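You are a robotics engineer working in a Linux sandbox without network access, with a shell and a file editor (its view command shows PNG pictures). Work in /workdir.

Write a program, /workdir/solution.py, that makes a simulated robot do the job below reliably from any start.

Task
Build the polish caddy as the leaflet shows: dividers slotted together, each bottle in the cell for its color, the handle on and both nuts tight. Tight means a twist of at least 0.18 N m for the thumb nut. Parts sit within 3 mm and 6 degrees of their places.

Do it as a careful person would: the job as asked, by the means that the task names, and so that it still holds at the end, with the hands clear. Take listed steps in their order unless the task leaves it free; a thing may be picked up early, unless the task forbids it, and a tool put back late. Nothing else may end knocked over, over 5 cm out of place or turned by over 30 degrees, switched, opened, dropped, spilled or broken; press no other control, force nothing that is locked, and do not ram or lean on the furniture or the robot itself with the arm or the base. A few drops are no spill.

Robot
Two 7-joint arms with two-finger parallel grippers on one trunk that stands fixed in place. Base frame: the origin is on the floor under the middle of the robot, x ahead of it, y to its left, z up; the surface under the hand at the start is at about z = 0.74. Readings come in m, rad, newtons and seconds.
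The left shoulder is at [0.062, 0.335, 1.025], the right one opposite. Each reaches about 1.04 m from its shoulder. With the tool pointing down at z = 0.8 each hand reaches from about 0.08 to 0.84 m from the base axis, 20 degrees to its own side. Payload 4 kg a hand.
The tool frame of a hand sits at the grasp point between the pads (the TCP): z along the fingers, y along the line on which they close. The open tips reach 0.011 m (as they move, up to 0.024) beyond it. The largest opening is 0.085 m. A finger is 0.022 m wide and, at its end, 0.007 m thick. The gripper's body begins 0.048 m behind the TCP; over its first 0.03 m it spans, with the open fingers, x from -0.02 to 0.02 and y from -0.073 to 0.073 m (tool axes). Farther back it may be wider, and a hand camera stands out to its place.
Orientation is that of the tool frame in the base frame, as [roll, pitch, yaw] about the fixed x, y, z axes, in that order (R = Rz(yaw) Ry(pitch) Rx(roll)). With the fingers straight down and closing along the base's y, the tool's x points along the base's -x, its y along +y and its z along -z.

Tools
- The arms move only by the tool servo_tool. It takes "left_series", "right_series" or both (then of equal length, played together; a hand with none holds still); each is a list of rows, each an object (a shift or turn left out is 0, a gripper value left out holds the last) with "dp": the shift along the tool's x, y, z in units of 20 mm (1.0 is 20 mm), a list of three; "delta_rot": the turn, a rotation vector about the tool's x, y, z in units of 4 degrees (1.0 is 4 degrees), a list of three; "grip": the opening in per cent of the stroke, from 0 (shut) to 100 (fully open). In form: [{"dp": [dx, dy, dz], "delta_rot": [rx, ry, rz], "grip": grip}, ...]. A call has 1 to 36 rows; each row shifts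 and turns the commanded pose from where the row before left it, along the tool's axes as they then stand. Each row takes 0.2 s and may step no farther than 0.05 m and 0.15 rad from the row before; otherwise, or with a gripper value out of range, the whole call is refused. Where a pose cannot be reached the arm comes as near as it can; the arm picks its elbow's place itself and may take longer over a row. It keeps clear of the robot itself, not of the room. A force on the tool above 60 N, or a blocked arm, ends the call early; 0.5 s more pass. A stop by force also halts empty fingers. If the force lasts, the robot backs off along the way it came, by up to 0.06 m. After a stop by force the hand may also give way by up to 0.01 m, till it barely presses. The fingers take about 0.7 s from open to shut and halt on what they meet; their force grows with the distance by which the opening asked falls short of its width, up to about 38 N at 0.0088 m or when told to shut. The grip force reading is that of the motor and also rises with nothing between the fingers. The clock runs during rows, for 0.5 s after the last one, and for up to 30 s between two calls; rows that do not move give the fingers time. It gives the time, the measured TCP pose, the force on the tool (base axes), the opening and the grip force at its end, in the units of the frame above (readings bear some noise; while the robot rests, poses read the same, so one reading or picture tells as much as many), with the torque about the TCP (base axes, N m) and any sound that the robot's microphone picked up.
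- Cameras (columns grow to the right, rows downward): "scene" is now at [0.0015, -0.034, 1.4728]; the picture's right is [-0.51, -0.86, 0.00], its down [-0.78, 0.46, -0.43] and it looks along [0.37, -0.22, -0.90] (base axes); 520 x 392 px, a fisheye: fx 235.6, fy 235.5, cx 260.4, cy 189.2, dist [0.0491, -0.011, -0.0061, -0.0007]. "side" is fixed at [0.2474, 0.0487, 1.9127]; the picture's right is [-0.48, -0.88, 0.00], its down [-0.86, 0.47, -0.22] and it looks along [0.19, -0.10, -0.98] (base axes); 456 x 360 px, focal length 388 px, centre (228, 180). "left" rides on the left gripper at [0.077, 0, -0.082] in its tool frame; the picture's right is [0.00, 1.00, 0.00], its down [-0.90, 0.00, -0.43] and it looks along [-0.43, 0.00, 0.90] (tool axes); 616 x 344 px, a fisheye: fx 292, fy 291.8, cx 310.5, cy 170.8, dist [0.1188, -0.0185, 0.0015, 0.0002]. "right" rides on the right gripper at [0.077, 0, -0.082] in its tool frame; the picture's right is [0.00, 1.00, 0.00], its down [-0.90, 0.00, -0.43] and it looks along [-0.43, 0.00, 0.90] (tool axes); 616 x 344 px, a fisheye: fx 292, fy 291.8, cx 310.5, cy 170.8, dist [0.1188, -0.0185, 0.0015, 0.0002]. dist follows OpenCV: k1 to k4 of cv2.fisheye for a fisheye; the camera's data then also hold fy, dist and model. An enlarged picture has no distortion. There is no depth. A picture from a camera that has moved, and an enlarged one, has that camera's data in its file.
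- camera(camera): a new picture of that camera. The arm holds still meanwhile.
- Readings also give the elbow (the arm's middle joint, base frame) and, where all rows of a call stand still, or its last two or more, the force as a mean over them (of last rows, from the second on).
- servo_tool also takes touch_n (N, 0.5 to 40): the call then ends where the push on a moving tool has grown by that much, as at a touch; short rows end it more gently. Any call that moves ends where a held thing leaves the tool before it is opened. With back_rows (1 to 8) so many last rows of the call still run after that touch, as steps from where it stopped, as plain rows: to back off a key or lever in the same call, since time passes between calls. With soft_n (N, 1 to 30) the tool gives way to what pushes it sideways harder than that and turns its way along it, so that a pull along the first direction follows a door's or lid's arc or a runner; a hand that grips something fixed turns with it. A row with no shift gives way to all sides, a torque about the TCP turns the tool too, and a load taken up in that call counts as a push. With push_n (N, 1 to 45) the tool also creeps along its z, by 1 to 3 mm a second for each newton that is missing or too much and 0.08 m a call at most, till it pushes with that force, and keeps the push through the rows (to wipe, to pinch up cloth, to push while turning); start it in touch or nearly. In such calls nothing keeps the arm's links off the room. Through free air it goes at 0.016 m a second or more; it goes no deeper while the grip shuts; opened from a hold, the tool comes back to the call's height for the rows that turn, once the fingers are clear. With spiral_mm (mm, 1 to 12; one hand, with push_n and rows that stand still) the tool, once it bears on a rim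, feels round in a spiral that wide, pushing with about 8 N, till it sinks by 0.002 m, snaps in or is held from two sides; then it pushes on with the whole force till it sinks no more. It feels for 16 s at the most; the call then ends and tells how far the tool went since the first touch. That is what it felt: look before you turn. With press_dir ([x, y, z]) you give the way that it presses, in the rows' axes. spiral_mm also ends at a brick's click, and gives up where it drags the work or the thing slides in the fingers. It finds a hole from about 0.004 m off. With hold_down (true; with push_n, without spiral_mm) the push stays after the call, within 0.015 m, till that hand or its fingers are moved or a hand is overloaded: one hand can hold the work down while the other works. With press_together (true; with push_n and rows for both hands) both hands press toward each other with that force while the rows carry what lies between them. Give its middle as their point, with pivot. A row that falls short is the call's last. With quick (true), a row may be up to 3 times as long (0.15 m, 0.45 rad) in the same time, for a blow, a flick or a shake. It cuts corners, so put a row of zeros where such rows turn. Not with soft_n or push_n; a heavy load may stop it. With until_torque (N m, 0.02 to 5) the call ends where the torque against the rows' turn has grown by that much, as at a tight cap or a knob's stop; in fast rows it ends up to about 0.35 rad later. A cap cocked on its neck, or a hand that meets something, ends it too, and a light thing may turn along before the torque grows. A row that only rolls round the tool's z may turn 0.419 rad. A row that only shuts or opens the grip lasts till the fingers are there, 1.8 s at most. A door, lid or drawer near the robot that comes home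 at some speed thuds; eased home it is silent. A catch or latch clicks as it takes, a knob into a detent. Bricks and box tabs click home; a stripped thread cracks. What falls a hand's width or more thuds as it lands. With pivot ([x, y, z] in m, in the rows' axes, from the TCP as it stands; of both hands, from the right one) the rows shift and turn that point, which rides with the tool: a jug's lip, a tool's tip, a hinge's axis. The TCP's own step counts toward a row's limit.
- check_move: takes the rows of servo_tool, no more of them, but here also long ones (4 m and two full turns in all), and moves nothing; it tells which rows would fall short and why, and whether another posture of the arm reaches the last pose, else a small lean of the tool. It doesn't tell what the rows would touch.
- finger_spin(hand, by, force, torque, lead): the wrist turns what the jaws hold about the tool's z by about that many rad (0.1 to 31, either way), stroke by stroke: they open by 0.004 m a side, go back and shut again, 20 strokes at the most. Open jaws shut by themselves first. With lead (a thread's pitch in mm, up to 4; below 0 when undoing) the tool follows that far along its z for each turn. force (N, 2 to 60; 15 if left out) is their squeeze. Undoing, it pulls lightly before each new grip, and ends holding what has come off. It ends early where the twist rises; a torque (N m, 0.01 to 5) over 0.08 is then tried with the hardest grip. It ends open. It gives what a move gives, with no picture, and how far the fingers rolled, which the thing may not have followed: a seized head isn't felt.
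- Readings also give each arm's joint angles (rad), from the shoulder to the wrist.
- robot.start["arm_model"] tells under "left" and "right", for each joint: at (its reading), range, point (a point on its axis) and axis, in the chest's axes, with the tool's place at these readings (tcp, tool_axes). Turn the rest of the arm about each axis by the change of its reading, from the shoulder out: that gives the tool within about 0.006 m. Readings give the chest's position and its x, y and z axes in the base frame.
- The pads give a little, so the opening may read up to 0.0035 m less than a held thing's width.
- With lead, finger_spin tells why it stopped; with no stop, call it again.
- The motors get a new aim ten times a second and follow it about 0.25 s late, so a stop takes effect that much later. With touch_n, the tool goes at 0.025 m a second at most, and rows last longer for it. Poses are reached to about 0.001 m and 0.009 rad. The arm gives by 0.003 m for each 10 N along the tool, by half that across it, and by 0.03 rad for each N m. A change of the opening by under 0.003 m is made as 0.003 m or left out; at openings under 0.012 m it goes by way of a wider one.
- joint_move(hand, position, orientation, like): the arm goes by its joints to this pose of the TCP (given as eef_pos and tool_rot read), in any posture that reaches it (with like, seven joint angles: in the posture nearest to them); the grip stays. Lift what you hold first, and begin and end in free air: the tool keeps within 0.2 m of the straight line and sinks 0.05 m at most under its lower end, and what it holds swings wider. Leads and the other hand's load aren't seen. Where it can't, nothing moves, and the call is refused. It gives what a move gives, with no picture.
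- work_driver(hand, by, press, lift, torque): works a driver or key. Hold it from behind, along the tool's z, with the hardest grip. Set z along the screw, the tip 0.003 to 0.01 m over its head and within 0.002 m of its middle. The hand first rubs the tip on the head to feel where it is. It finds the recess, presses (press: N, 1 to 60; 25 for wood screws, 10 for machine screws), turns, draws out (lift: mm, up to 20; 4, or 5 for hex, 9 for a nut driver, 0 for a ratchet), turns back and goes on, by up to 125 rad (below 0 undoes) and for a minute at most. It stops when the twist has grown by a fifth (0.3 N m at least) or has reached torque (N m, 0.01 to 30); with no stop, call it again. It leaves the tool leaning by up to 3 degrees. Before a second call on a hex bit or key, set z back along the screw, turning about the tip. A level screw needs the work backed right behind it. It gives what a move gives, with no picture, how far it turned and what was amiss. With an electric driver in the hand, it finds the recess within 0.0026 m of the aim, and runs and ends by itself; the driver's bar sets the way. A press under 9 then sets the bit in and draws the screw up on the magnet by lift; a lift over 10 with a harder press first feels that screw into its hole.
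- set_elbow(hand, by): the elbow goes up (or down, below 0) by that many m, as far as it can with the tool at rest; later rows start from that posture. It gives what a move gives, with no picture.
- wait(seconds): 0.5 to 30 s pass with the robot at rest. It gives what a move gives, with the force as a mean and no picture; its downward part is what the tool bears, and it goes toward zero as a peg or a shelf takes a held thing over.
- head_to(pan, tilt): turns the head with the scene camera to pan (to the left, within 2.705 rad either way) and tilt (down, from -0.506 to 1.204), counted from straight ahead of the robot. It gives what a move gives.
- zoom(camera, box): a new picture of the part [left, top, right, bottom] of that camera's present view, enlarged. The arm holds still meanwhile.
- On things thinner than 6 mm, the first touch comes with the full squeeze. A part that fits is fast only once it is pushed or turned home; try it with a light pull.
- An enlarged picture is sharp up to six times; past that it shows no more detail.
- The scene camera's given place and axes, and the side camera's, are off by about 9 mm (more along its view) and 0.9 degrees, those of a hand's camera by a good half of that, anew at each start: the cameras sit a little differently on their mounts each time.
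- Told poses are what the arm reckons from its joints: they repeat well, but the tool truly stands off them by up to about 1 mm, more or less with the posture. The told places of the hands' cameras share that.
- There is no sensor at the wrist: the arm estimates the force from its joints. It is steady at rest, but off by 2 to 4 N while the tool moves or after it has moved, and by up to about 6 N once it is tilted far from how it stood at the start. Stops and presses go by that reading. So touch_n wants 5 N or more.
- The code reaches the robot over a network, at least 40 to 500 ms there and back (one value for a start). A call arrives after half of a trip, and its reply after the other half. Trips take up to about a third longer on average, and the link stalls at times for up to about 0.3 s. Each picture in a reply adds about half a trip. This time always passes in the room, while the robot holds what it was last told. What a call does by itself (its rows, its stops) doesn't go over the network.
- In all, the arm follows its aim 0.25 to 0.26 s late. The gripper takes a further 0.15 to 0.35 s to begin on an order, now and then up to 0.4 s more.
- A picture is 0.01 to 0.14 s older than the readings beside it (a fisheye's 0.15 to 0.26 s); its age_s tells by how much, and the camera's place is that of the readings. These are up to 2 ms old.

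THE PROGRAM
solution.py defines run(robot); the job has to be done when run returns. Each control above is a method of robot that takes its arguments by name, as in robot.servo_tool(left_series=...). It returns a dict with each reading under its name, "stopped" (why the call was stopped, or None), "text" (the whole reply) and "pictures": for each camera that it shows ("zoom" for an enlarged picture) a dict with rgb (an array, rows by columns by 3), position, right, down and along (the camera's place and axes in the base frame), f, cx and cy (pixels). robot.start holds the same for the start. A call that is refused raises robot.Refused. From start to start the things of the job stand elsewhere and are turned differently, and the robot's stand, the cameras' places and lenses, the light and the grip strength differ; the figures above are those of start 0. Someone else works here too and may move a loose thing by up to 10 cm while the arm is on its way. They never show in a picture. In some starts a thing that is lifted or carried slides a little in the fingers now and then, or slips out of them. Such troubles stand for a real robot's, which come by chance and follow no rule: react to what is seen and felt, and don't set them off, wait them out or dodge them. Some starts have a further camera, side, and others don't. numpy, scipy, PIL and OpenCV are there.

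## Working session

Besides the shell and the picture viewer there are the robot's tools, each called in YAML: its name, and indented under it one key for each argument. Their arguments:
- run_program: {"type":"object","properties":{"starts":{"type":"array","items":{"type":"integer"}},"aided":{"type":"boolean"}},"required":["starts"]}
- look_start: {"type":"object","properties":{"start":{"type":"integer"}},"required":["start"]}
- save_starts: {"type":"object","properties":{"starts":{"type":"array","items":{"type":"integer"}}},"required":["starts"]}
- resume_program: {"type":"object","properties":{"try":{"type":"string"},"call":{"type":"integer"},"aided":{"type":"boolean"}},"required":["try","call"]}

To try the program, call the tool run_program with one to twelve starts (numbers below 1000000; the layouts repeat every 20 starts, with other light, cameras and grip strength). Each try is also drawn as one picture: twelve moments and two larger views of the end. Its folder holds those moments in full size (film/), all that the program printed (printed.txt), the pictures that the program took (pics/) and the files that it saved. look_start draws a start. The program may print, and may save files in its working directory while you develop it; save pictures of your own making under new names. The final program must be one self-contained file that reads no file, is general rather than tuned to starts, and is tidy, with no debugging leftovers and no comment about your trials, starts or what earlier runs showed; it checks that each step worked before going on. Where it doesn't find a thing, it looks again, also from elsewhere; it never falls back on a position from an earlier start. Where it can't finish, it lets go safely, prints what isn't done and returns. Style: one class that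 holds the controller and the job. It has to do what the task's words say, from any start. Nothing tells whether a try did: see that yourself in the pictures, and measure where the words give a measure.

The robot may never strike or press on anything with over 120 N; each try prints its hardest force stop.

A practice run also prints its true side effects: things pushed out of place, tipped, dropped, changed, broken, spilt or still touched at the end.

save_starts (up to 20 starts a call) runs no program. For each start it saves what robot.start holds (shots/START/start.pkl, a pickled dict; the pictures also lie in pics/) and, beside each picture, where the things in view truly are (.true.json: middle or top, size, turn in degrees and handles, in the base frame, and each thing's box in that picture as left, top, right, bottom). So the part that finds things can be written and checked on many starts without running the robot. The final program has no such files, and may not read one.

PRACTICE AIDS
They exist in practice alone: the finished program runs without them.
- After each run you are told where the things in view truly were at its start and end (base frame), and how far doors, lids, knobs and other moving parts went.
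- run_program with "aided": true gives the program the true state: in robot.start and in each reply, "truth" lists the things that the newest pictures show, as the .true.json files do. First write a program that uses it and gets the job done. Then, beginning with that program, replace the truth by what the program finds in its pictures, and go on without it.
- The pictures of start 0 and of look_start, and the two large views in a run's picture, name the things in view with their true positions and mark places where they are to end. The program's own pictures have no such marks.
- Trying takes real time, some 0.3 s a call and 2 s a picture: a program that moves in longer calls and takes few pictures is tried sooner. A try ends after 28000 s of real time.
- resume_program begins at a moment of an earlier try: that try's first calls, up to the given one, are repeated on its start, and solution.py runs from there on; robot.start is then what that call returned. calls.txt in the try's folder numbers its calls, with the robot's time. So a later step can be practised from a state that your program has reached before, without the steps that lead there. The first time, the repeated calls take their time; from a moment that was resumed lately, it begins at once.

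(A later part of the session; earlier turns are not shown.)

```bash
cd /workdir && cat src/e_find.py; python3 mos.py /tmp/m.jpg 1 1.0 runs/038_start65/038_inspect_short_divider_4.jpg runs/038_start65/034_confirm_rack.jpg
```

```text
    # ---- Finding things on the table ----

    @staticmethod
    def raster(view):
        """The column and row of each pixel."""
        return np.dstack(np.indices(view.rgb.shape[:2], np.int16)[::-1])

    def underlay(self, view):
        """For each pixel, the point of the table's plane that lies behind it."""
        rays = (self.raster(view) - view.centre) / view.f @ view.pose[:3, :2].T + view.pose[:3, 2]
        rays *= (TABLE - view.pose[2, 3]) / np.minimum(rays[..., 2:], -1e-3)
        return np.float32(rays + view.pose[:3, 3])

    def balance(self, view):
        """Notes where a picture could show the table, and its tints as under even, white light."""
        spots = self.underlay(view)[..., :2]
        view.ground = ((spots > (GRID_X[0] - 0.04, GRID_Y[0])) & (spots < (GRID_X[-1], GRID_Y[-1]))).all(2)
        middle = np.float32(np.clip((spots - (0.55, -0.1)) / (0.35, 0.65), -1, 1))
        uv = self.raster(view)[5::10, 5::10].reshape(-1, 2)
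        bare = self.nearest(view, uv, self.solids(view, list(self.things.values()) + view.arms))[0] < 0
        bare &= (np.abs(middle[uv[:, 1], uv[:, 0]]) < 1).all(1)
        u, v = uv[bare if bare.sum() > 40 else slice(None)].T
        rgb = np.float32(cv2.GaussianBlur(view.rgb, (0, 0), 0.8)) + 1
        rgb *= 140 / np.median(rgb[v, u], axis=0)
        terms = np.dstack([np.ones_like(rgb[..., 0]), middle, middle ** 2, middle.prod(2)])
        light, slope = np.log(rgb[v, u] / 140), np.zeros(6)
        for _ in range(6):
            weighted = terms[v, u].T / (1 + (((light.T - terms[v, u] @ slope) / 0.1) ** 2).mean(0)) ** 2
            slope = np.linalg.solve(weighted @ terms[v, u] + 3 * np.eye(6), weighted @ light.mean(1))
        view.tints = self.tint(rgb / np.exp(np.clip(terms @ np.float32(slope), -0.3, 0.3))[..., None])

    def likeness(self, view, stuff):
        """For each pixel, how much it looks like this material and unlike the table."""
        if view.tints is None:
            self.balance(view)
        rivals = ["table"] + ["walnut"] * (stuff in ("red", "orange", "brass"))
        own, *rivals = ((view.tints - self.tint(COLOURS[name])) ** 2 for name in [stuff] + rivals)
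        nearer = np.min([(rival - own) @ np.float32([0.12, 0.08, 0.03]) ** -2 for rival in rivals], axis=0)
        alike = np.exp(-0.5 * own @ np.float32([0.35, 0.16, 0.16]) ** -2) * (0.5 + 0.5 * np.tanh(nearer / 4))
        return cv2.morphologyEx(alike, cv2.MORPH_CLOSE, np.ones((31, 31))) if stuff == "paper" else alike

    def evidence(self, view, stuff, others):
        """The likeness to a material where the table could be seen in the picture, and a mask of those pixels."""
        covered = np.zeros(view.rgb.shape[:2], np.uint8)
        for solid in self.solids(view, others + view.arms):
            if solid.depth.min() > 0.01:
                cv2.fillConvexPoly(covered, cv2.convexHull(np.int32(solid.uv)), 1)
        likeness = self.likeness(view, stuff)
        clear = np.float32(np.pad((view.ground * (1 - widen(covered, 1)))[1:-1, 1:-1], 1))
        return np.dstack([likeness * clear, clear])

    def peaks(self, views, evidence, clouds, hull, postures, free):
        """Poses on the table at which the points of each material meet its colour in the pictures."""
        pad, layers, found = 64, {}, []

        def layer(stuff, level):
            """The mean likeness in all views over the grid at one height."""
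            if (stuff, level) not in layers:
                grid = np.stack(np.broadcast_arrays(GRID_X[:, None], GRID_Y, TABLE + level * CELL), 2)
                total = sum(self.sample(image, self.pixels(view, grid)[0])
                            for view, image in zip(views, evidence[stuff]))
                layers[stuff, level] = np.pad(total[..., 0] / np.maximum(total[..., 1], 1), pad, "edge")
            return layers[stuff, level]

        def agreement(stuff, marks):
            marks = marks[::len(marks) // 64 + 1] + (pad, pad, 0)
            return sum(layer(stuff, level)[i:i + len(GRID_X), j:j + len(GRID_Y)] for i, j, level in marks) / len(marks)

        for posture in postures:
            marks = {stuff: np.round(place(posture, points) / CELL).astype(int) for stuff, points in clouds.items()}
            hidden = np.zeros((2 * pad, 2 * pad), np.uint8)  # the table under and behind the thing
            shadow = place(posture, hull) @ [[0, 1], [1, 0], [0, 0.7]]
            cv2.fillConvexPoly(hidden, cv2.convexHull(np.int32(shadow / CELL + pad)), 1)
            around = np.pad(np.argwhere(widen(hidden, 5) > widen(hidden, 2)) - pad, ((0, 0), (0, 1)))
            scores = [agreement(stuff, points) - 1.5 * agreement(stuff, around) for stuff, points in marks.items()]
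            score = free * np.maximum(scores, 0).prod(0) ** (1 / len(scores))
            tops = np.argwhere((score >= cv2.dilate(score, np.ones((7, 7)))) & (score > 0.06))
            found += [(score[i, j], pose((GRID_X[i], GRID_Y[j], TABLE)) @ posture) for i, j in tops]
        return [frame for _, frame in sorted(found, key=lambda entry: -entry[0])[:80]]

    def contrast(self, views, evidence, clouds, hull, frame):
        """How much more the pictures show the thing's colours inside its outline than round it."""
        inside, outside = np.zeros((2, 2, len(clouds)))
        star = np.array([(np.cos(angle), np.sin(angle)) for angle in np.arange(8) * np.pi / 4])
        for k, view in enumerate(views):
            uv, depth = self.pixels(view, place(frame, hull))
            if depth.min() > 0.03:
                grown = uv[:, None] + star * 7 * MM * view.f / depth.mean()
                ring = cv2.convexHull(np.float32(grown).reshape(-1, 2))[:, 0]
                marks = np.cumsum(np.linalg.norm(ring - np.roll(ring, 1, 0), axis=1))
                ring = np.dstack([np.interp(np.linspace(0, marks[-1], 64), marks, u, period=marks[-1]) for u in ring.T])
                for j, (stuff, points) in enumerate(clouds.items()):
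                    within = self.pixels(view, place(frame, points[None]))[0]
                    inside[:, j] += self.sample(evidence[stuff][k], within).mean((0, 1))
                    outside[:, j] += self.sample(evidence[stuff][k], ring).mean((0, 1))
        return np.mean(inside[0] / np.maximum(inside[1], 0.8) - 2 * outside[0] / np.maximum(outside[1], 0.1))

    def assembly(self, thing):
        """A thing as one body with the parts that sit on it."""
        riders = [moved(part.pieces, part.offset) for part in self.parts if part.on is thing]
        return Record(pieces=sum(riders, thing.pieces), pose=thing.pose, play=play((20, 20, 0), (0, 0, 8)))

    def others(self, *things):
        """All known things but these and the parts that sit on them."""
        return [other for other in self.things.values()
                if not any(other is thing or other.on is thing for thing in things)]

    def note(self, thing, frame):
        """Notes where a thing stands, and with it the parts that sit on it."""
        thing.pose, self.things[thing.name] = frame, thing
        for part in self.parts:
            if part.on is thing:
                self.note(part, frame @ part.offset)

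    def attach(self, part, carrier, offset):
        part.on, part.offset = carrier, offset
        self.note(part, carrier.pose @ offset)

    def forget(self, part):
        """Notes that a part is not known to be where it was."""
        part.on = None
        self.things.pop(part.name, None)

    def settle(self, views, thing, frame, reach):
        """The thing's assembly, fitted to the pictures from this pose on; it slides and turns on the table only."""
        level = flat(frame)
        trial = self.assembly(thing)
        trial.pieces, trial.pose = moved(trial.pieces, np.linalg.inv(level) @ frame), level
        self.fit([copy(view) for view in views], [trial], self.others(thing), np.geomspace(reach, 1.5 * MM, 5))
        trial.pose = trial.pose @ np.linalg.inv(level) @ frame
        return trial

    def locate(self, views, thing):
        """Searches for a thing, standing or fallen, whichever is likelier first; tells whether it is found."""
        ways = [self.scan] * bool(thing.postures) + [self.rummage] * (thing.former is not None)
        return any(way(views, thing) for way in (ways if thing.name in self.things else ways[::-1]))

    def scan(self, views, thing):
        """Notes a thing where it fits the pictures best, standing on the table; tells whether it does anywhere."""
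        others, pieces = self.others(thing), self.assembly(thing).pieces
        clouds, hull = samples(pieces, 200, 0.08), corners(pieces)
        evidence = {stuff: [self.evidence(view, stuff, others) for view in views] for stuff in clouds}
        contrast = partial(self.contrast, views, evidence, clouds, hull)
        frames = self.peaks(views, evidence, clouds, hull, thing.postures, relief(others, GRID_X, GRID_Y) < MM)
        tried, merit, best = [], 0.1, None
        for frame in sorted(frames, key=contrast, reverse=True)[:8]:
            frame = climb(contrast, frame, np.abs(hull).max())
            if merit < 0.3 and all(np.abs(place(frame - other, hull)).max() > 0.008 for other in tried):
                tried.append(frame)
                trial = self.settle(views, thing, frame, 14 * MM)
                colour = max(contrast(trial.pose), 0.2 * (trial.seen > 600))  # a long outline speaks for itself
                if (value := colour * trial.match * min(trial.seen / 40, 1)) > merit and trial.match > 0.45:
                    merit, best = value, trial
        if best:
            self.note(thing, best.pose)
        return best is not None

    def confirm(self, views, thing, reach, least):
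        """Tells whether a thing still stands about where it was, and notes its place anew."""
        trial = self.settle(views, thing, thing.pose, reach)
        if there := trial.seen > 20 and trial.match > least:
            self.note(thing, trial.pose)
        return there
```

View /tmp/m.jpg

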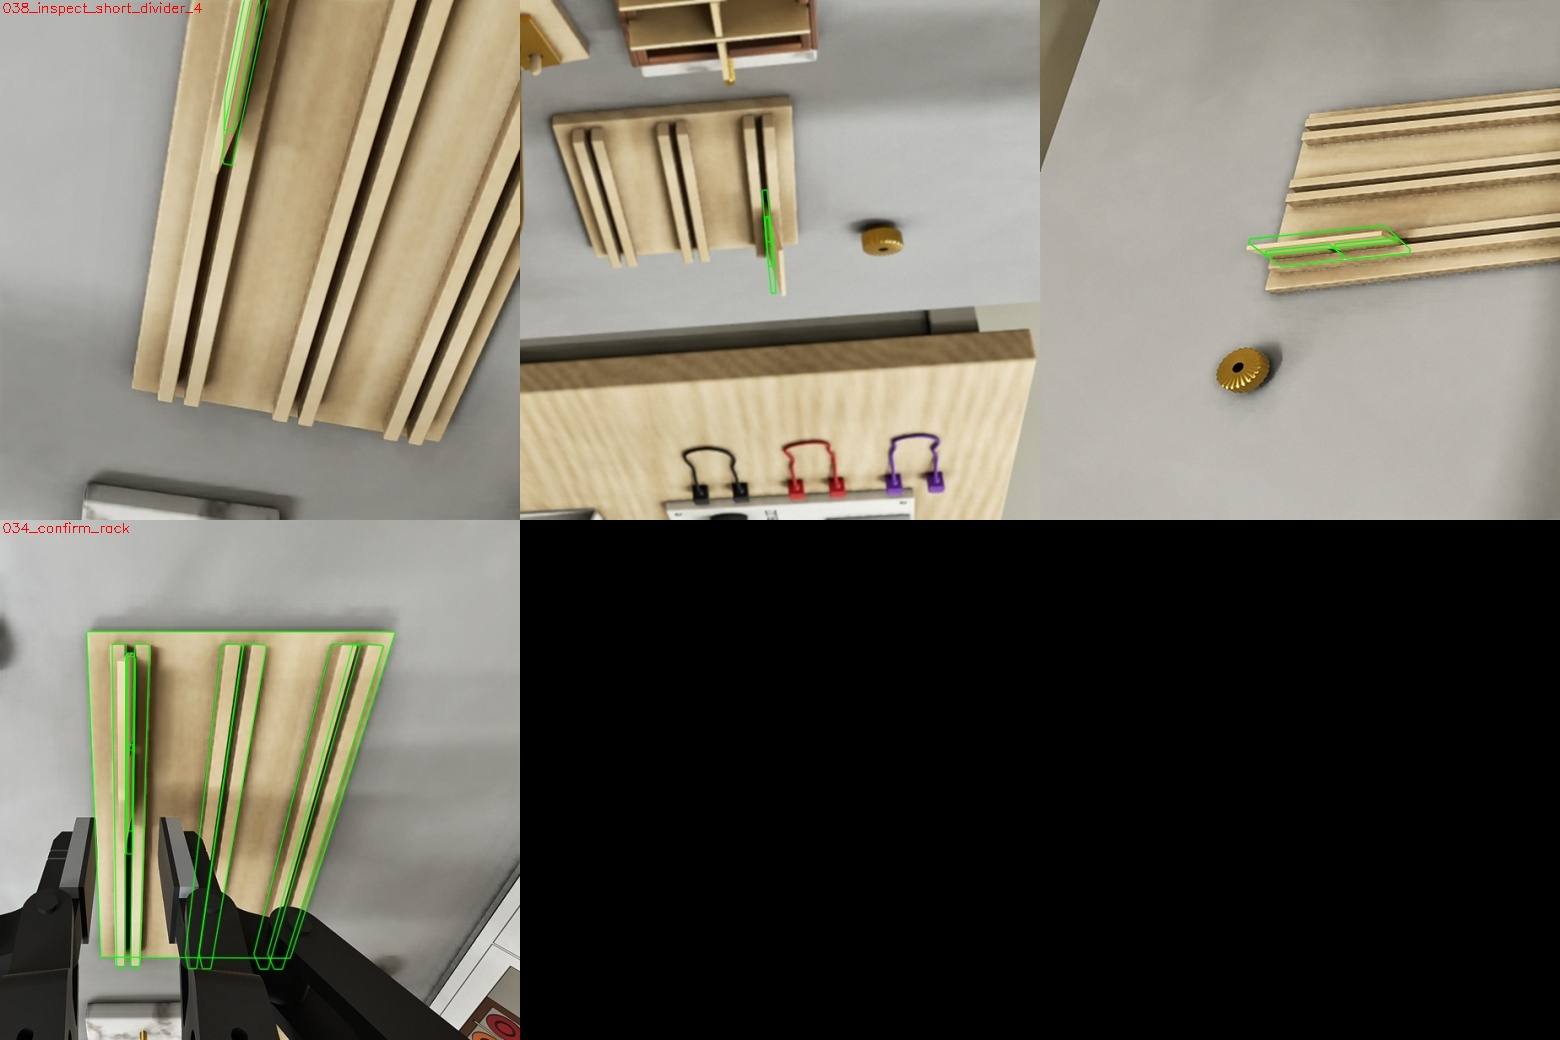

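```bash
cd /workdir && for s in 67 62; do echo "== $s"; sed -n '/INJECT short/,/DONE short/p' runs/038_start$s/log.txt | grep -E "PLAN|rummage|shove|SHOVE|pick|stroke|lower" | cut -c1-150 | head -48; done; echo; for f in runs/03[48]_start*/log.txt; do awk '/ inspect /{a[n++]=$(NF-2)"/"$NF} /rummage /{ if ($2=="handle"){s=""; for(i=0;i<n;i++) s=s" "a[i]; print FILENAME, $3, s}; n=0}' $f; done | cut -c6-
```

```text
== 67
  rummage short divider 1 True (408.3,95.6,1.5,-114.8) tilt 90 on None 49s
PLAN #133 t198 short divider 1 at (408.3,95.6,1.5,-114.8) NONE
  #133 SHOVE
  #140 shoved
  rummage short divider 1 True (405.9,89.5,1.5,-114.6) tilt 90 on None 83s
PLAN #152 t253 short divider 1 at (405.9,89.5,1.5,-114.6) NONE
  #152 SHOVE
  #159 shoved
  rummage short divider 1 True (402.8,81.8,1.5,-113.9) tilt 90 on None 106s
PLAN #171 t316 short divider 1 at (402.8,81.8,1.5,-113.9) NONE
  #171 SHOVE
  #178 shoved
  rummage short divider 1 True (400.5,75.4,1.5,-113.9) tilt 90 on None 146s
PLAN #190 t380 short divider 1 at (400.5,75.4,1.5,-113.9) NONE
  #190 SHOVE
  #197 shoved
  rummage short divider 1 True (398.9,70.3,1.5,-113.6) tilt 90 on None 81s
PLAN #209 t445 short divider 1 at (398.9,70.3,1.5,-113.6) NONE
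  #209 SHOVE
  #216 shoved
  rummage short divider 1 True (396.8,64.6,1.5,-113.5) tilt 90 on None 80s
PLAN #228 t508 short divider 1 at (396.8,64.6,1.5,-113.5) NONE
  #228 SHOVE
  #235 shoved
  rummage short divider 1 True (395.0,60.0,1.5,-113.7) tilt 90 on None 63s
PLAN #247 t567 short divider 1 at (395.0,60.0,1.5,-113.7) NONE
  #247 SHOVE
  #254 shoved
  rummage short divider 1 True (392.7,53.7,1.5,-113.2) tilt 90 on None 62s
PLAN #266 t627 short divider 1 at (392.7,53.7,1.5,-113.2) NONE
  #266 SHOVE
  #273 shoved
  rummage short divider 1 True (390.0,47.3,1.5,66.8) tilt 90 on None 75s
PLAN #285 t686 short divider 1 at (390.0,47.3,1.5,66.8) NONE
  #285 SHOVE
  #292 shoved
  rummage short divider 1 True (386.8,40.7,1.5,66.5) tilt 90 on None 115s
PLAN #304 t746 short divider 1 at (386.8,40.7,1.5,66.5) left gimpro11/18 w38 lean 0 effort 60.7 handover (439.0,14.6,260.7,180.0) tilt 45 8s
  #316 pick True 0.038
  #336 pick True 0.0027
PLAN #343 t842 short divider 1 at (401.8,-512.3,329.9,-102.0) right g4/18 w3 lean 30 effort 3.2 
      lower [-0.12 -0.29 -0.26 -0.2  -0.14 -0.08]
      lower [-0.33 -0.37 -0.36  0.31  0.38 -0.09]
      lower [-0.65  1.09  1.23 -0.27 -0.14 -0.08]
      lower [ 0.7   0.22  0.03  0.26 -0.11  0.13]
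      lower [ 0.11 -0.41 -0.07  0.15 -0.11  0.13]
      lower [-0.74  0.    0.63 -0.38 -0.11  0.13]
      lower [ 0.18  0.08 -0.77  0.09  0.41 -0.39]
== 62
  rummage short divider 2 True (344.4,39.2,1.0,174.4) tilt 53 on None 84s
PLAN #190 t255 short divider 2 at (344.4,39.2,1.0,174.4) NONE
  #190 SHOVE
  #197 shoved
  rummage short divider 2 True (321.5,41.1,1.3,175.6) tilt 53 on None 114s
PLAN #209 t317 short divider 2 at (321.5,41.1,1.3,175.6) NONE
  #209 SHOVE
  #216 shoved
  rummage short divider 2 True (308.9,42.4,0.8,175.6) tilt 53 on None 153s
PLAN #228 t380 short divider 2 at (308.9,42.4,0.8,175.6) NONE
  #228 SHOVE
  #235 shoved
  rummage short divider 2 True (308.3,42.5,1.0,175.7) tilt 53 on None 84s
PLAN #247 t450 short divider 2 at (308.3,42.5,1.0,175.7) NONE
  #247 SHOVE
  #254 shoved
  rummage short divider 2 True (304.3,40.0,1.5,-179.6) tilt 90 on None 86s
PLAN #266 t518 short divider 2 at (304.3,40.0,1.5,-179.6) left gimpro11/18 w38 lean 0 effort 46.9 handover (439.0,14.6,260.7,-0.0) tilt 45 8s
  #279 pick True 0.0381
  #299 pick True 0.0027
PLAN #306 t620 short divider 2 at (404.3,-518.8,332.8,-101.8) right g4/18 w3 lean 29 effort 3.2 
      lower [ 0.1  -0.18  0.48 -0.05  0.1   0.05]
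      lower [ 0.05 -0.58  0.28 -0.05  0.04 -0.06]
      lower [ 0.01  0.74 -0.12 -0.05  0.04  0.05]
      lower [-0.29  0.3  -0.66  0.14 -0.12 -0.01]
      lower [ 0.03 -0.35  0.04  0.14 -0.12 -0.01]
      lower [ 0.55 -0.21  0.24  0.14 -0.12 -0.01]
      lower [-0.25 -0.11  0.44 -0.48  0.28 -0.12]
      lower [-0.45 -0.19 -0.36  0.14 -0.18 -0.01]
      lower [ 0.71  0.28 -0.06  0.15 -0.12 -0.12]
      lower [-0.97 -0.23  0.13  0.15  0.28 -0.12]
      lower [ 0.88  0.05  0.24 -0.37 -0.18  0.51]
      lower [-0.22  0.09 -0.26  0.15 -0.18 -0.12]
      lower [-0.26 -0.21  0.14  0.15  0.4  -0.01]
      lower [ 0.18  0.3  -5.09  0.04 -0.13 -0.16]

034_start52/log.txt True  0.89/1.27 0.71/1.10 0.24/0.27
034_start53/log.txt True  0.29/0.34 0.71/0.81 0.29/0.36
034_start53/log.txt False  0.25/0.29 0.21/0.23 0.25/0.31
034_start53/log.txt False  0.00/-0.01 0.03/0.01 0.25/0.30
034_start53/log.txt True  0.09/0.04 0.14/0.13 0.63/0.72
034_start53/log.txt True  0.21/0.23 0.18/0.18 0.63/0.69
034_start53/log.txt True  0.24/0.21 0.20/0.18 0.62/0.64
034_start53/log.txt False  0.24/0.27 0.31/0.30 0.22/0.26
034_start53/log.txt False  0.00/-0.03 0.00/-0.04 0.31/0.38
034_start53/log.txt False  0.15/0.13 0.13/0.12 0.30/0.36
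034_start53/log.txt False  0.09/0.04 0.18/0.08 0.25/0.30
034_start53/log.txt False  0.08/0.07 0.08/0.04 0.26/0.30
034_start53/log.txt False  0.43/0.39 0.09/0.06 0.31/0.36
034_start54/log.txt True  0.35/0.29 0.82/1.08 0.19/0.19
034_start54/log.txt True  0.84/1.13 0.17/0.09 0.31/0.31
034_start54/log.txt True  0.13/0.08 0.84/1.08 0.30/0.34
034_start54/log.txt False  0.23/0.29 0.17/0.13 0.15/0.14
034_start54/log.txt False  0.00/-0.09 0.00/-0.01 0.07/0.09
034_start54/log.txt True  0.43/0.51 0.59/0.70 0.14/0.19
034_start54/log.txt False  0.41/0.36 0.07/0.02 0.13/0.14
034_start54/log.txt False  0.01/-0.03 0.00/-0.04 0.31/0.30
034_start54/log.txt True  0.82/1.06 0.21/0.22 0.26/0.28
034_start54/log.txt True  0.84/1.12 0.19/0.13 0.82/1.09
034_start54/log.txt False  0.17/0.09 0.23/0.24 0.35/0.37
034_start54/log.txt False  0.07/-0.04 0.00/-0.00 0.11/0.05
034_start54/log.txt True  0.14/0.15 0.84/1.08 0.84/1.11
034_start54/log.txt True  0.82/1.03 0.05/0.04 0.28/0.33
034_start54/log.txt True  0.84/1.06 0.20/0.16 0.84/1.11
034_start54/log.txt True  0.84/1.09 0.83/1.04 0.13/0.12
034_start54/log.txt True  0.83/1.10 0.84/1.05 0.07/0.07
034_start55/log.txt False  0.00/0.02 0.16/0.11 0.14/0.17
034_start55/log.txt False  0.00/0.00 0.18/0.21 0.10/0.13
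034_start55/log.txt False  0.17/0.08 0.22/0.23 0.05/0.07
034_start55/log.txt False  0.10/0.03 0.12/0.04 0.12/0.16
034_start55/log.txt False  0.04/-0.00 0.18/0.18 0.11/0.10
034_start55/log.txt True  0.16/0.12 0.16/0.21 0.84/1.04
034_start56/log.txt True  0.78/1.22 0.76/1.21 0.80/1.23
034_start56/log.txt True  0.77/1.18 0.79/1.21 0.79/1.21
034_start56/log.txt True  0.75/1.19 0.21/0.22 0.15/0.22
034_start56/log.txt True  0.81/1.20 0.09/0.08 0.17/0.21
034_start56/log.txt True  0.07/0.02 0.23/0.28 0.82/1.22
034_start56/log.txt True  0.22/0.23 0.81/1.21 0.24/0.24
034_start56/log.txt True  0.81/1.16 0.82/1.17 0.81/1.20
034_start56/log.txt True  0.83/1.22 0.84/1.21 0.20/0.30
034_start56/log.txt True  0.84/1.23 0.84/1.20 0.81/1.19
034_start56/log.txt True  0.37/0.42 0.83/1.19 0.82/1.19
034_start56/log.txt True  0.84/1.24 0.83/1.22 0.81/1.19
034_start57/log.txt True  0.85/1.19 0.84/1.12 0.85/1.16
034_start57/log.txt True  0.81/1.13 0.83/1.12 0.80/1.09
034_start57/log.txt True  0.84/1.15 0.83/1.12 0.42/0.52
034_start57/log.txt True  0.81/1.13 0.83/1.15 0.43/0.54
034_start57/log.txt True  0.82/1.14 0.83/1.15 0.83/1.13
034_start57/log.txt True  0.83/1.12 0.80/1.10 0.39/0.51
034_start57/log.txt True  0.84/1.15 0.83/1.15 0.34/0.44
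034_start57/log.txt True  0.80/1.10 0.77/1.01 0.40/0.53
034_start57/log.txt True  0.80/1.13 0.82/1.12 0.47/0.60
034_start57/log.txt True  0.84/1.14 0.24/0.25 0.84/1.11
034_start57/log.txt True  0.79/1.09 0.78/1.01 0.44/0.56
034_start58/log.txt False  0.06/0.23 0.06/0.23 0.05/0.18
034_start58/log.txt False  0.07/0.03 0.06/-0.03 0.06/0.19
034_start58/log.txt False  0.02/0.11 0.07/0.13 0.08/0.18
034_start58/log.txt False  0.11/0.15 0.24/0.29 0.07/0.17
034_start58/log.txt False  0.05/0.19 0.35/0.49 0.07/0.11
034_start58/log.txt False  0.36/0.47 0.08/0.17 0.08/0.16
034_start59/log.txt True  0.64/0.82 0.65/0.83 0.31/0.32
034_start60/log.txt True  0.78/1.12 0.11/0.12 0.32/0.34
038_start62/log.txt True  0.91/1.37
038_start63/log.txt True  0.68/0.90 0.71/0.93 0.71/0.92 0.71/0.97
038_start64/log.txt True  0.78/1.19 0.79/1.21 0.79/1.19 0.79/1.20
038_start64/log.txt True  0.82/1.24 0.79/1.20 0.82/1.24 0.80/1.21
038_start64/log.txt True  0.84/1.23 0.84/1.22 0.82/1.18 0.83/1.20
038_start64/log.txt True  0.84/1.28
038_start65/log.txt True  0.86/1.28
038_start65/log.txt True  0.84/1.27
038_start66/log.txt False  0.57/0.50 0.75/0.74 0.25/0.26 0.28/0.28
038_start66/log.txt False  0.05/-0.01 0.03/0.01 0.02/-0.06 0.24/0.24
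038_start66/log.txt False  0.25/0.28 0.21/0.21 0.27/0.31 0.21/0.26
038_start66/log.txt False  0.12/0.10 0.08/0.03 0.10/0.06 0.21/0.27
038_start66/log.txt False  0.00/0.00 0.07/0.01 0.10/0.06 0.22/0.26
038_start66/log.txt False  0.17/0.18 0.61/0.51 0.25/0.28 0.60/0.51
038_start67/log.txt False  0.72/0.83 0.73/0.84 0.73/0.83 0.75/0.84
038_start67/log.txt False  0.02/-0.07 0.18/0.14 0.04/0.03 0.75/0.84
038_start67/log.txt False  0.74/0.85 0.69/0.75 0.27/0.37 0.72/0.82
038_start67/log.txt False  0.25/0.32 0.72/0.84 0.27/0.36 0.75/0.84
038_start67/log.txt True  0.23/0.29 0.25/0.35 0.21/0.33 0.76/0.86
038_start68/log.txt True  0.84/1.20 0.85/1.21 0.87/1.23 0.84/1.19
038_start69/log.txt True  0.77/1.02 0.79/1.03 0.79/1.04 0.77/1.03
038_start70/log.txt True  0.79/1.11 0.78/1.10 0.80/1.13 0.83/0.92
038_start71/log.txt True  0.80/1.14 0.80/1.14 0.79/1.13 0.88/0.97
```

```bash
cd /workdir && cat src/c_move.py
```

```text
class CaddyBuilder:
    def __init__(self, robot):
        self.robot, self.state = robot, robot.start
        self.base = make_thing("base", base_pieces(), spins(30, np.pi))
        self.rack = make_thing("rack", rack_pieces(), spins(30, np.pi, -np.pi))
        self.strip = make_thing("handle's stand", strip_pieces(), spins(45, np.pi))
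        self.leaflet = make_thing("leaflet", leaflet_pieces(), spins(24, 120 * DEG, -150 * DEG))
        self.parts = make_parts(self.rack, self.strip)
        self.things, self.held, self.before, self.balked, self.bounds, self.settled = {}, {}, [], [], None, True
        self.lenses, self.chance = dict(robot.start["pictures"]), np.random.default_rng(0)
        self.mounts = {hand: np.linalg.inv(self.tool(hand)) @ camera_pose(self.lenses[hand]) for hand in HANDS}
        self.mounts["scene"] = pose()
        self.shoulders, self.senses = {}, {}
        for hand in HANDS:
            arm = robot.start["arm_model"][hand]
            self.shoulders[hand] = np.add(arm["point"][1], robot.start["chest position"])
            self.senses[hand] = -np.sign(np.dot(arm["axis"][6], arm["tool_axes"][2]))

    # ---- Moving the arms ----

    def call(self, control, **arguments):
        reply = getattr(self.robot, control)(**arguments)
        self.settled = control in ("wait", "zoom", "camera")
        if "left_eef_pos" in reply:
            self.state = reply
            for hand, grip in list(self.held.items()):
                grip.part.pose = self.tool(hand) @ grip.hold
                if reply[hand + "_width"] < grip.grasp.width / 2:
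                    self.forget(self.held.pop(hand).part)
        return reply

    def tool(self, hand):
        turn = Rotation.from_euler("xyz", self.state[hand + "_tool_rot"])
        return pose(self.state[hand + "_eef_pos"], turn.as_matrix())

    def outward(self, hand, tool):
        """From the shoulder to the wrist."""
        return place(tool, (0, 0, -WRIST)) - self.shoulders[hand]

    def twist(self, hand, tool):
        """Roughly the angle of the last joint at this pose."""
        return wrap(attitude(tool)[0] - bearing(self.outward(hand, tool)))

    def reaches(self, hand, tool):
        """Tells whether the arm gets to a pose with its elbow up and its wrist not bent too far."""
        span = self.outward(hand, tool)
        length = np.linalg.norm(span)
        if not 0.26 < length < UPPER_ARM + FOREARM - 0.018:
            return False
        dip = np.arccos((length ** 2 + FOREARM ** 2 - UPPER_ARM ** 2) / (2 * length * FOREARM))
        slope = np.arcsin(span[2] / length) - dip
        forearm = np.r_[np.cos(slope) * span[:2] / np.hypot(*span[:2]), np.sin(slope)]
        return forearm @ tool[:3, 2] > np.cos(108 * DEG)

    def within_reach(self, hand, tool):
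        """This pose, drawn toward the shoulder as far as needed."""
        for _ in range(50):
            if self.reaches(hand, tool):
                break
            span = self.outward(hand, tool) * (1, 1, 0)
            tool = pose(span * (-0.01 if np.linalg.norm(span) > 0.3 else 0.01) / np.linalg.norm(span)) @ tool
        return tool

    def follow(self, hand, goals, stride=0.045, origin=None, **options):
        """Leads the tool straight from pose to pose; tells whether nothing stopped it.

        The way counts from where the tool is, or from the pose last asked of it: then a tool that
        is held fast builds up no strain.
        """
        marks = [self.tool(hand) if origin is None else origin]
        for goal in goals:
            start, step = marks[-1], between(marks[-1], goal)
            count = int(max(np.linalg.norm(step[:3]) / stride, np.linalg.norm(step[3:]) / 0.145)) + 1
            marks += [start @ pose(*np.split(step * k / count, 2)) for k in range(1, count + 1)]
        steps = [between(a, b) for a, b in zip(marks, marks[1:])]
        rows = [{"dp": (step[:3] / 0.02).tolist(), "delta_rot": (step[3:] / (4 * DEG)).tolist()} for step in steps]
        for first in range(0, len(rows), 36):
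            if self.call("servo_tool", **{hand + "_series": rows[first:first + 36]}, **options)["stopped"]:
                return False
        return True

    def move(self, hand, goal, stride=0.03, **options):
        return self.follow(hand, [goal], stride, **options)

    def swing(self, hand, goal):
        """Poses from here to the goal: the wrist goes round the shoulder, and the last joint stays in its range."""
        def polar(tool):
            span = self.outward(hand, tool)
            return np.r_[np.hypot(*span[:2]), bearing(span), span[2], self.twist(hand, tool), attitude(tool)[1]]

        start, end = polar(self.tool(hand)), polar(goal)
        joint = self.senses[hand] * self.state[hand + "_joint angles"][6]
        start[3] = joint + wrap(start[3] - joint)
        change = end - start
        way = np.linalg.norm(change[:3] * (1, max(start[0], end[0]), 1))
        count = int(max(way / 0.04, (abs(change[1] + change[3]) + np.linalg.norm(change[4:])) / 0.135)) + 2
        return [stance(self.shoulders[hand] + (radius * np.cos(side), radius * np.sin(side), z), side + twist, lean)
                @ pose((0, 0, WRIST)) for radius, side, z, twist, *lean in np.linspace(start, end, count)]

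    def grip(self, hand, width):
        """Drives the fingers to an opening and gives the one that they reach."""
        rows = [{"grip": float(np.clip(width / STROKE * 100, 0, 100))}]
        return self.call("servo_tool", **{hand + "_series": rows})[hand + "_width"]

    def vantage(self, hand, point, side, tilt, distance):
        """The tool pose in which the hand's camera looks at a point from a bearing, tilted off the vertical."""
        toward = np.array([np.cos(side) * np.sin(tilt), np.sin(side) * np.sin(tilt), np.cos(tilt)])
        squint = np.arccos(self.mounts[hand][2, 2])
        tool = stance((0, 0, 0), side, (tilt - squint) * np.array([-np.sin(side), np.cos(side), 0]))
        return self.within_reach(hand, pose(point + distance * toward - place(tool, self.mounts[hand][:3, 3])) @ tool)

    def rest_pose(self, hand):
        """Beside the work, with the camera on the middle of the table."""
        middle = np.array([0.5, -0.05, TABLE])
        away = np.array([0.38, 0.6 if hand == "left" else -0.62, 1.15]) - middle
        distance = np.linalg.norm(away)
        return self.vantage(hand, middle, bearing(away), np.arccos(away[2] / distance), distance)

    def terrain(self, without, margins):
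        """Height maps in mm of everything but one thing, grown by each of these margins."""
        heights = relief([thing for thing in self.things.values() if thing is not without], MAP_X, MAP_Y) / MM
        return [widen(np.uint8(np.minimum(heights + (heights > 0) * margin / 2, 255)), margin) for margin in margins]

    @staticmethod
    def headroom(heights, points):
        """How far each of these points stays above a height map."""
        cells = np.clip((points[:, :2] - (MAP_X[0], MAP_Y[0])) / MM, 0, np.subtract(heights.shape, 1)).astype(int)
        return points[:, 2] - TABLE - heights[cells[:, 0], cells[:, 1]] * MM

    def skyline(self, without=None):
        """A height map to stay above under way: over any bottle, and over the handle while its place is unknown."""
        return np.maximum(self.terrain(without, [25])[0], 80 if "handle" in self.things else 150)

    def travel(self, hand, goal):
        """Straight up, over everything in the way and straight down to the goal; tells whether the hand got there."""
        grip = self.held.get(hand)
        points = hand_cloud(round(self.state[hand + "_width"], 3))
        if grip:
            points = np.vstack([points, place(grip.hold, cloud(grip.part.pieces, 4 * MM))])
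        heights, path = self.skyline(grip and grip.part), self.swing(hand, goal)
        level = max(tool[2, 3] - self.headroom(heights, place(tool, points)).min() for tool in path) + 8 * MM
        path = [self.within_reach(hand, lifted(tool, max(level - tool[2, 3], 0))) for tool in path]
        there = ((level < self.tool(hand)[2, 3] or self.move(hand, path[0])) and self.follow(hand, path[1:])
                 and (level < goal[2, 3] or self.move(hand, goal)) and self.is_at(hand, goal))
        if not there and grip is self.held.get(hand):
            self.balked.append(goal)
        return there

    def is_at(self, hand, goal):
        return (np.abs(between(self.tool(hand), goal)) < play(12, 4)).all()

    def rest(self, hand):
        """Takes a hand out of the way, with its elbow up and, if empty, its fingers out of its camera's sight."""
        goal = self.rest_pose(hand)
        for _ in range(2):
            if not self.is_at(hand, goal):
                self.travel(hand, goal)
        if abs(self.state[hand + "_joint angles"][2]) > 40 * DEG and self.tool(hand)[2, 3] > goal[2, 3] - 0.05:
            side = bearing(self.outward(hand, goal)) * (1 if hand == "right" else -1)
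            with suppress(self.robot.Refused):
                self.call("joint_move", hand=hand, position=goal[:3, 3].tolist(),
                          orientation=Rotation.from_matrix(goal[:3, :3]).as_euler("xyz").tolist(),
                          like=[side, 0.4, 0, 1.3, 0, 1.3, self.senses[hand] * self.twist(hand, goal)])
        if hand not in self.held and self.state[hand + "_width"] < STROKE - 5 * MM:
            self.grip(hand, STROKE)

    # ---- Taking pictures ----

    def camera(self, name):
        return (camera_pose(self.lenses[name]) if name == "scene" else self.tool(name)) @ self.mounts[name]

    def look(self, name, points, margin):
        """An enlarged picture of these points and of this much around them."""
        if not self.settled:
            self.call("wait", seconds=0.5)
        lens = self.lenses[name]
        local = place(np.linalg.inv(self.camera(name)), np.reshape(points, (-1, 3)))
        aside = np.maximum(np.linalg.norm(local[:, :2], axis=1, keepdims=True), 1e-9)
        angle = np.minimum(np.arctan2(aside, local[:, 2:]), 1.3)
        angle *= 1 + (lens.get("dist", 0) * angle ** np.array([2, 4, 6, 8])).sum(1, keepdims=True)
        uv = (lens["cx"], lens["cy"]) + lens["f"] * angle * local[:, :2] / aside
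        border = lens["f"] * margin / np.linalg.norm(local, axis=1, keepdims=True)
        size = np.array(lens["rgb"].shape[1::-1])
        low, high = np.clip([(uv - border).min(0), (uv + border).max(0)], 0, size)
        span = int(np.clip((high - low).max(), size[0] / 7, size[1]))
        corner = np.clip(np.round((low + high - span) / 2), 0, size - span).astype(int)
        picture = self.call("zoom", camera=name, box=[*corner.tolist(), *(corner + span).tolist()])["pictures"]["zoom"]
        arms = [Record(pose=self.tool(hand), pieces=gripper_pieces(self.state[hand + "_width"])) for hand in HANDS]
        return Record(name=name, rgb=picture["rgb"], f=picture["f"], centre=np.array([picture["cx"], picture["cy"]]),
                      blur=max(1.0, picture["f"] / lens["f"] / 6), pose=self.camera(name), play=play((3, 3, 7), 0.3),
                      arms=arms, weight=1, mount=None, tints=None)
```

```bash
cd /workdir && cat ld.py; ls runs/038_start67/state_* runs/038_start62/state_* | head -30; cat x7.py resume_cfg.py; sed -n 1,200p dev.py
```

```text
import sys,glob,pickle,re,time,os
from solution import *
import solution as S
def load(f):
    c=object.__new__(S.CaddyBuilder); vars(c).update(pickle.load(open('/workdir/runs/'+f,'rb')))
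    old=c.parts; c.parts=make_parts(c.rack,c.strip)
    for p,o in zip(c.parts,old):
        for k in 'pose on offset former done slack threaded'.split(): setattr(p,k,getattr(o,k))
        if p.name in c.things: c.things[p.name]=p
    c.state={}; c.held={}; c.balked=[]; c.chance=np.random.default_rng(0)
    return c
def tilt(f): return np.degrees(np.arccos(np.clip(f[2,2],-1,1)))
def say(c,part):
    t=time.time(); p=c.plan(part,False)
    if p.effort==np.inf: print(part.name,'NONE',f'{time.time()-t:.0f}s'); return p
    print(part.name,p.hand,f'toll {p.grasp.toll:.0f} w{p.grasp.width*1e3:.0f} lean {tilt(-part.pose@p.turn@p.grasp.pose):.0f} effort {p.effort:.1f}','direct' if p.put.stop is None else 'handover' if p.put.partner else 'stop',f'{time.time()-t:.0f}s'); return p
runs/038_start62/state_190.pkl
runs/038_start62/state_209.pkl
runs/038_start62/state_228.pkl
runs/038_start62/state_247.pkl
runs/038_start62/state_266.pkl
runs/038_start62/state_46.pkl
runs/038_start62/state_742.pkl
runs/038_start67/state_1135.pkl
runs/038_start67/state_1163.pkl
runs/038_start67/state_133.pkl
runs/038_start67/state_152.pkl
runs/038_start67/state_171.pkl
runs/038_start67/state_190.pkl
runs/038_start67/state_209.pkl
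runs/038_start67/state_228.pkl
runs/038_start67/state_247.pkl
runs/038_start67/state_266.pkl
runs/038_start67/state_285.pkl
runs/038_start67/state_304.pkl
runs/038_start67/state_45.pkl
runs/038_start67/state_916.pkl

RESUME={}
exec(open('/workdir/resume_cfg.py').read())
def run(robot):
    t=robot.start['time_s']; f,names=RESUME[min(RESUME,key=lambda k:abs(k-t))]
    c=object.__new__(Dev); vars(c).update(pickle.load(open('/workdir/runs/'+f,'rb')))
    old=c.parts; c.parts=make_parts(c.rack,c.strip); c.robot,c.state,c.before,c.settled,c.surveyed=robot,robot.start,[],False,True
    for p,o in zip(c.parts,old):
        for k in 'pose on offset former done slack threaded'.split(): setattr(p,k,getattr(o,k))
        if p.name in c.things: c.things[p.name]=p
    c.balked=[]; t0=time.time(); c.held={}; c.chance=np.random.default_rng(0)
    try:
        for part in [p for p in c.parts if not p.done][:names]: c.install(part); log('DONE',part.name)
        c.clear_away()
    except Exception: log(traceback.format_exc()); print(traceback.format_exc()[-400:])
    log('END',c.state['time_s'],c.calls,time.time()-t0)
RESUME={182.6:('030_start105/state_79.pkl',2),402.1:('030_start107/state_293.pkl',2)}

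import pickle, time, traceback
LOG=open('log.txt','a'); np.set_printoptions(precision=2,suppress=True,linewidth=220)
def log(*a): print(*a,file=LOG,flush=True)
def mm(v): v=np.array(v,float); return np.r_[v[:3]/MM,v[3:]/DEG].round(2)
def tilt(f): return np.degrees(np.arccos(np.clip(f[2,2],-1,1)))
def where(f): return f'({f[0,3]*1e3:.1f},{f[1,3]*1e3:.1f},{(f[2,3]-TABLE)*1e3:.1f},{bearing(f[:3,0])/DEG:.1f})'
class Dev(CaddyBuilder):
    known=[]; surveyed=False; n=0; calls=0; last=None; pics=0
    def call(self,control,**a):
        held=dict(self.held); r=super().call(control,**a); self.calls+=1
        for h,g in held.items():
            if h not in self.held: log(f'  #{self.calls} LOST',g.part.name,where(g.part.pose))
        h='left' if 'left_series' in a else 'right'
        if r.get('stopped') or r.get('sound') or 'until_torque' in a:
            log(f'     #{self.calls} t{r["time_s"]:.0f} {h} z{(r[h+"_eef_pos"][2]-TABLE)*1e3:.1f} hd{attitude(self.tool(h))[0]/DEG:.0f} w{r[h+"_width"]*1e3:.1f} F{r[h+"_ft_force"]} T{r[h+"_ft_torque"]}',str(r.get('stopped'))[:150],r.get('sound') or '')
        for t in r.get('truth') or []:
            x=np.array(t['centre'])
            if not any(n==t['name'] and np.abs(x-y).max()<0.004 for n,y in self.known) and not any(np.linalg.norm(self.tool(h)[:3,3]-x)<0.11 for h in self.held):
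                self.known.append((t['name'],x))
                if self.surveyed: log('   TRUTH',self.calls,t['name'],t['centre'],t['yaw'],t['tilt'])
        if control=='joint_move': log('   joint_move',a['hand'])
        return r
    def shot(self,tag,views,things,raw=False):
        ims=[]
        for v in views:
            im=np.ascontiguousarray(v.rgb[:,:,::-1]).copy()
            for t in things:
                for p in t.pieces:
                    uv,d=self.pixels(v,place(t.pose,p.points))
                    if d.min()>0.01 and np.abs(uv).max()<5e3: cv2.polylines(im,[np.round(cv2.convexHull(uv.astype(np.float32))*16).astype(np.int32)],True,(0,255,0),1,cv2.LINE_AA,4)
            ims.append(cv2.resize(im,(520,520),interpolation=cv2.INTER_AREA))
        self.n+=1; cv2.imwrite(f'{self.n:03d}_{tag}.jpg',np.hstack(ims)); return self.n
    def fit(self,views,things,scenery,reaches,mounts=(),keen=False):
        before=[Record(**{k:x for k,x in vars(v).items() if k not in('tints','likenesses','ground','spots')}) for v in views],[Record(**vars(t)) for t in things],[Record(pieces=t.pieces,pose=t.pose,name=t.name) for t in scenery],reaches
        r=super().fit(views,things,scenery,reaches,mounts,keen); self.last=views,things,before; return r
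    def dump(self,n): pickle.dump(self.last[2],open(f'{n:03d}.pkl','wb'))
    def gauge(self,hand,part,reach):
        p0=part.pose; r=super().gauge(hand,part,reach); views,(base,body),before=self.last
        n=self.shot('gauge_'+part.name.replace(' ','_'),views,[base,body]); self.dump(n)
        g=min((base.pose@part.goal@s for s in part.symmetries),key=lambda f:-f[:3,0]@part.pose[:3,0])
        log(f'  [{n}] #{self.calls} gauge {"ok" if r is not None else "FAIL"} base {base.match:.2f}/{base.seen:.0f} {mm(between(before[1][0].pose,base.pose))[[0,1,2,5]]} body {body.match:.2f}/{body.seen:.0f} {mm(between(before[1][1].pose,body.pose))} rel {mm(between(g,part.pose))}')
        return r
    def confirm(self,views,thing,reach,least):
        p0=thing.pose; r=super().confirm(views,thing,reach,least); t=self.last[1][0]
        if len(views)<4 or not r:
            n=self.shot('confirm_'+thing.name.replace(' ','_'),self.last[0],[t]); self.dump(n)
            log(f'  [{n}] #{self.calls} confirm {thing.name} {r} {t.match:.2f}/{t.seen:.0f} moved {mm(between(p0,thing.pose))[[0,1,5]]}')
        return r
    def scan(self,views,thing):
        r=super().scan(views,thing); log('  locate',thing.name,r,where(thing.pose)+f' tilt {tilt(thing.pose):.0f}' if r else ''); return r
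    def calibrate(self):
        m=dict(self.mounts); r=super().calibrate(); log('calibrate',r is not None,where(self.base.pose),*[mm(between(m[k],self.mounts[k])) for k in m]); return r
    def lettering(self,view,frame):
        r=super().lettering(view,frame)
        if r is not None: log(f'  lettering {view.name} {bearing(frame[:3,0])/DEG:.0f} {r:.3f}')
        return r
    def survey(self):
        super().survey(); self.surveyed=True; self.save(); log('SURVEY',self.state['time_s'],where(self.base.pose),where(self.rack.pose))
    def overview(self):
        self.views=super().overview(); return self.views
    def refresh(self,wanted):
        r=super().refresh(wanted); self.shot('over',self.views,list(self.things.values())); return r
    def shove(self,part): log(f'  #{self.calls} SHOVE'); self.save(); super().shove(part); log(f'  #{self.calls} shoved')
    def plan(self,part,aside):
        t=time.time(); p=super().plan(part,aside)
        if aside: log('  ASIDE')
        if p.effort==np.inf: log(f'PLAN #{self.calls} t{self.state["time_s"]:.0f} {part.name} at {where(part.pose)} NONE'); self.save(); return p
        k=([w is p.grasp for w in part.grasps+part.spares]+[True]).index(True) if not p.grasp.toll else f"impro{p.grasp.toll:.0f}"
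        log(f'PLAN #{self.calls} t{self.state["time_s"]:.0f} {part.name} at {where(part.pose)} {p.hand} g{k}/{len(part.grasps)} w{p.grasp.width*1e3:.0f} lean {tilt(-part.pose@p.turn@p.grasp.pose):.0f} effort {p.effort:.1f}','' if p.put.stop is None else ('handover ' if p.put.partner else 'stop ')+where(p.put.stop)+f' tilt {tilt(p.put.stop):.0f} {time.time()-t:.0f}s')
        if p.put.stop is not None: self.save()
        return p
    def inspect(self,part,guess):
        b=super().inspect(part,guess); n=self.shot('inspect_'+part.name.replace(' ','_'),self.last[0],[Record(pieces=part.pieces,pose=b.pose)])
        log(f'  [{n}] #{self.calls} inspect {where(guess)} -> {where(b.pose)} tilt {tilt(b.pose):.0f} match {b.match:.2f} merit {b.merit:.2f}'); return b
    def rummage(self,views,part):
        t=time.time(); r=super().rummage(views,part); log('  rummage',part.name,r,where(part.pose),f'tilt {tilt(part.pose):.0f} on',part.on and part.on.name,f'{time.time()-t:.0f}s'); return r
    def sees(self,hand,part,reach):
        p0=part.pose; r=super().sees(hand,part,reach)
        if self.held:
            n=self.shot('sees_'+part.name.replace(' ','_'),self.last[0],self.last[1]); log(f'  [{n}] #{self.calls} sees {r} {self.last[1][0].match:.2f}/{self.last[1][0].seen:.0f}',mm(between(p0,part.pose)))
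        return r
    def doubt(self,part): log(f'  #{self.calls} DOUBT'); super().doubt(part)
    def pick(self,part,plan):
        r=super().pick(part,plan); log(f'  #{self.calls} pick',r,self.state[plan.hand+'_width']); return r
    def travel(self,hand,goal):
        r=super().travel(hand,goal); e=mm(between(goal,self.tool(hand)))
        if not r or np.abs(e[:3]).max()>3 or np.abs(e[3:]).max()>1.5: log('  TRAVEL',hand,r,e,np.degrees(self.state[hand+'_joint angles']).round())
        return r
    def lower(self,hand,goal):
        r=super().lower(hand,goal)
        if hand in self.held and VERBOSE: log('      lower',mm(between(goal,self.tool(hand))))
        return r
    def insert(self,hand,part,goal,aim):
        r=super().insert(hand,part,goal,aim); log(f'  #{self.calls} insert',r,f'height {(part.pose-self.base.pose@goal)[2,3]*1e3:.1f}'); return r
    def sits(self,hand,part):
        r=super().sits(hand,part); log('  sits',r); return r
    trace=None
    def screw(self,part,plan):
        self.trace=[]; self.nut=part; r=super().screw(part,plan); self.trace=None; log('  screw',r); return r
    def follow(self,hand,*a,**k):
        r=super().follow(hand,*a,**k)
        if self.trace is not None: self.trace.append((self.state[hand+'_width'],self.state[hand+'_ft_torque'][2],self.state[hand+'_gripper_force']))
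        return r
    def grip(self,hand,width):
        r=super().grip(hand,width)
        if self.trace is not None:
            if width==0: self.trace=[(r,0,0)]
            elif len(self.trace)>2:
                T=np.array(self.trace); log(f'   stroke counted {(self.nut.offset-self.nut.goal)[2,3]*1e3:.2f} grip {T[-1,2]:.0f} w',''.join(str(int(round((w-T[:,0].min())/0.0003))) for w in T[:,0]),f'twist {T[1:,1].max()-self.state[hand+"_ft_torque"][2]:.2f}')
        return r
    def save(self):
        keep={k:v for k,v in vars(self).items() if k in('base','rack','strip','leaflet','parts','things','mounts','shoulders','senses','calls','held','balked','bounds')}
        keep['lenses']={k:{**v,'rgb':np.zeros((v['rgb'].shape[0],v['rgb'].shape[1],0),np.uint8)} for k,v in self.lenses.items()}
        pickle.dump(keep,open(f'state_{self.calls}.pkl','wb'))
    def rest(self,hand):
        q=np.degrees(self.state[hand+'_joint angles']).round(); n=self.calls; super().rest(hand)
        if self.calls>n and abs(q[2])>25: log('   rest',hand,q,np.degrees(self.state[hand+'_joint angles']).round())
VERBOSE=True
def run(robot):
    c=Dev(robot); t0=time.time()
    try: c.build()
    except Exception: log(traceback.format_exc()); print(traceback.format_exc()[-400:])
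    log('END',c.state['time_s'],c.calls,time.time()-t0,[p.name for p in c.parts if not p.done])
_clear=Dev.clear_away
def _logged(self):
    import sys
    if sys.exc_info()[0]: log('EXC',traceback.format_exc()[-900:])
    _clear(self)
Dev.clear_away=_logged
open('/workdir/NOTES.md').close()
```

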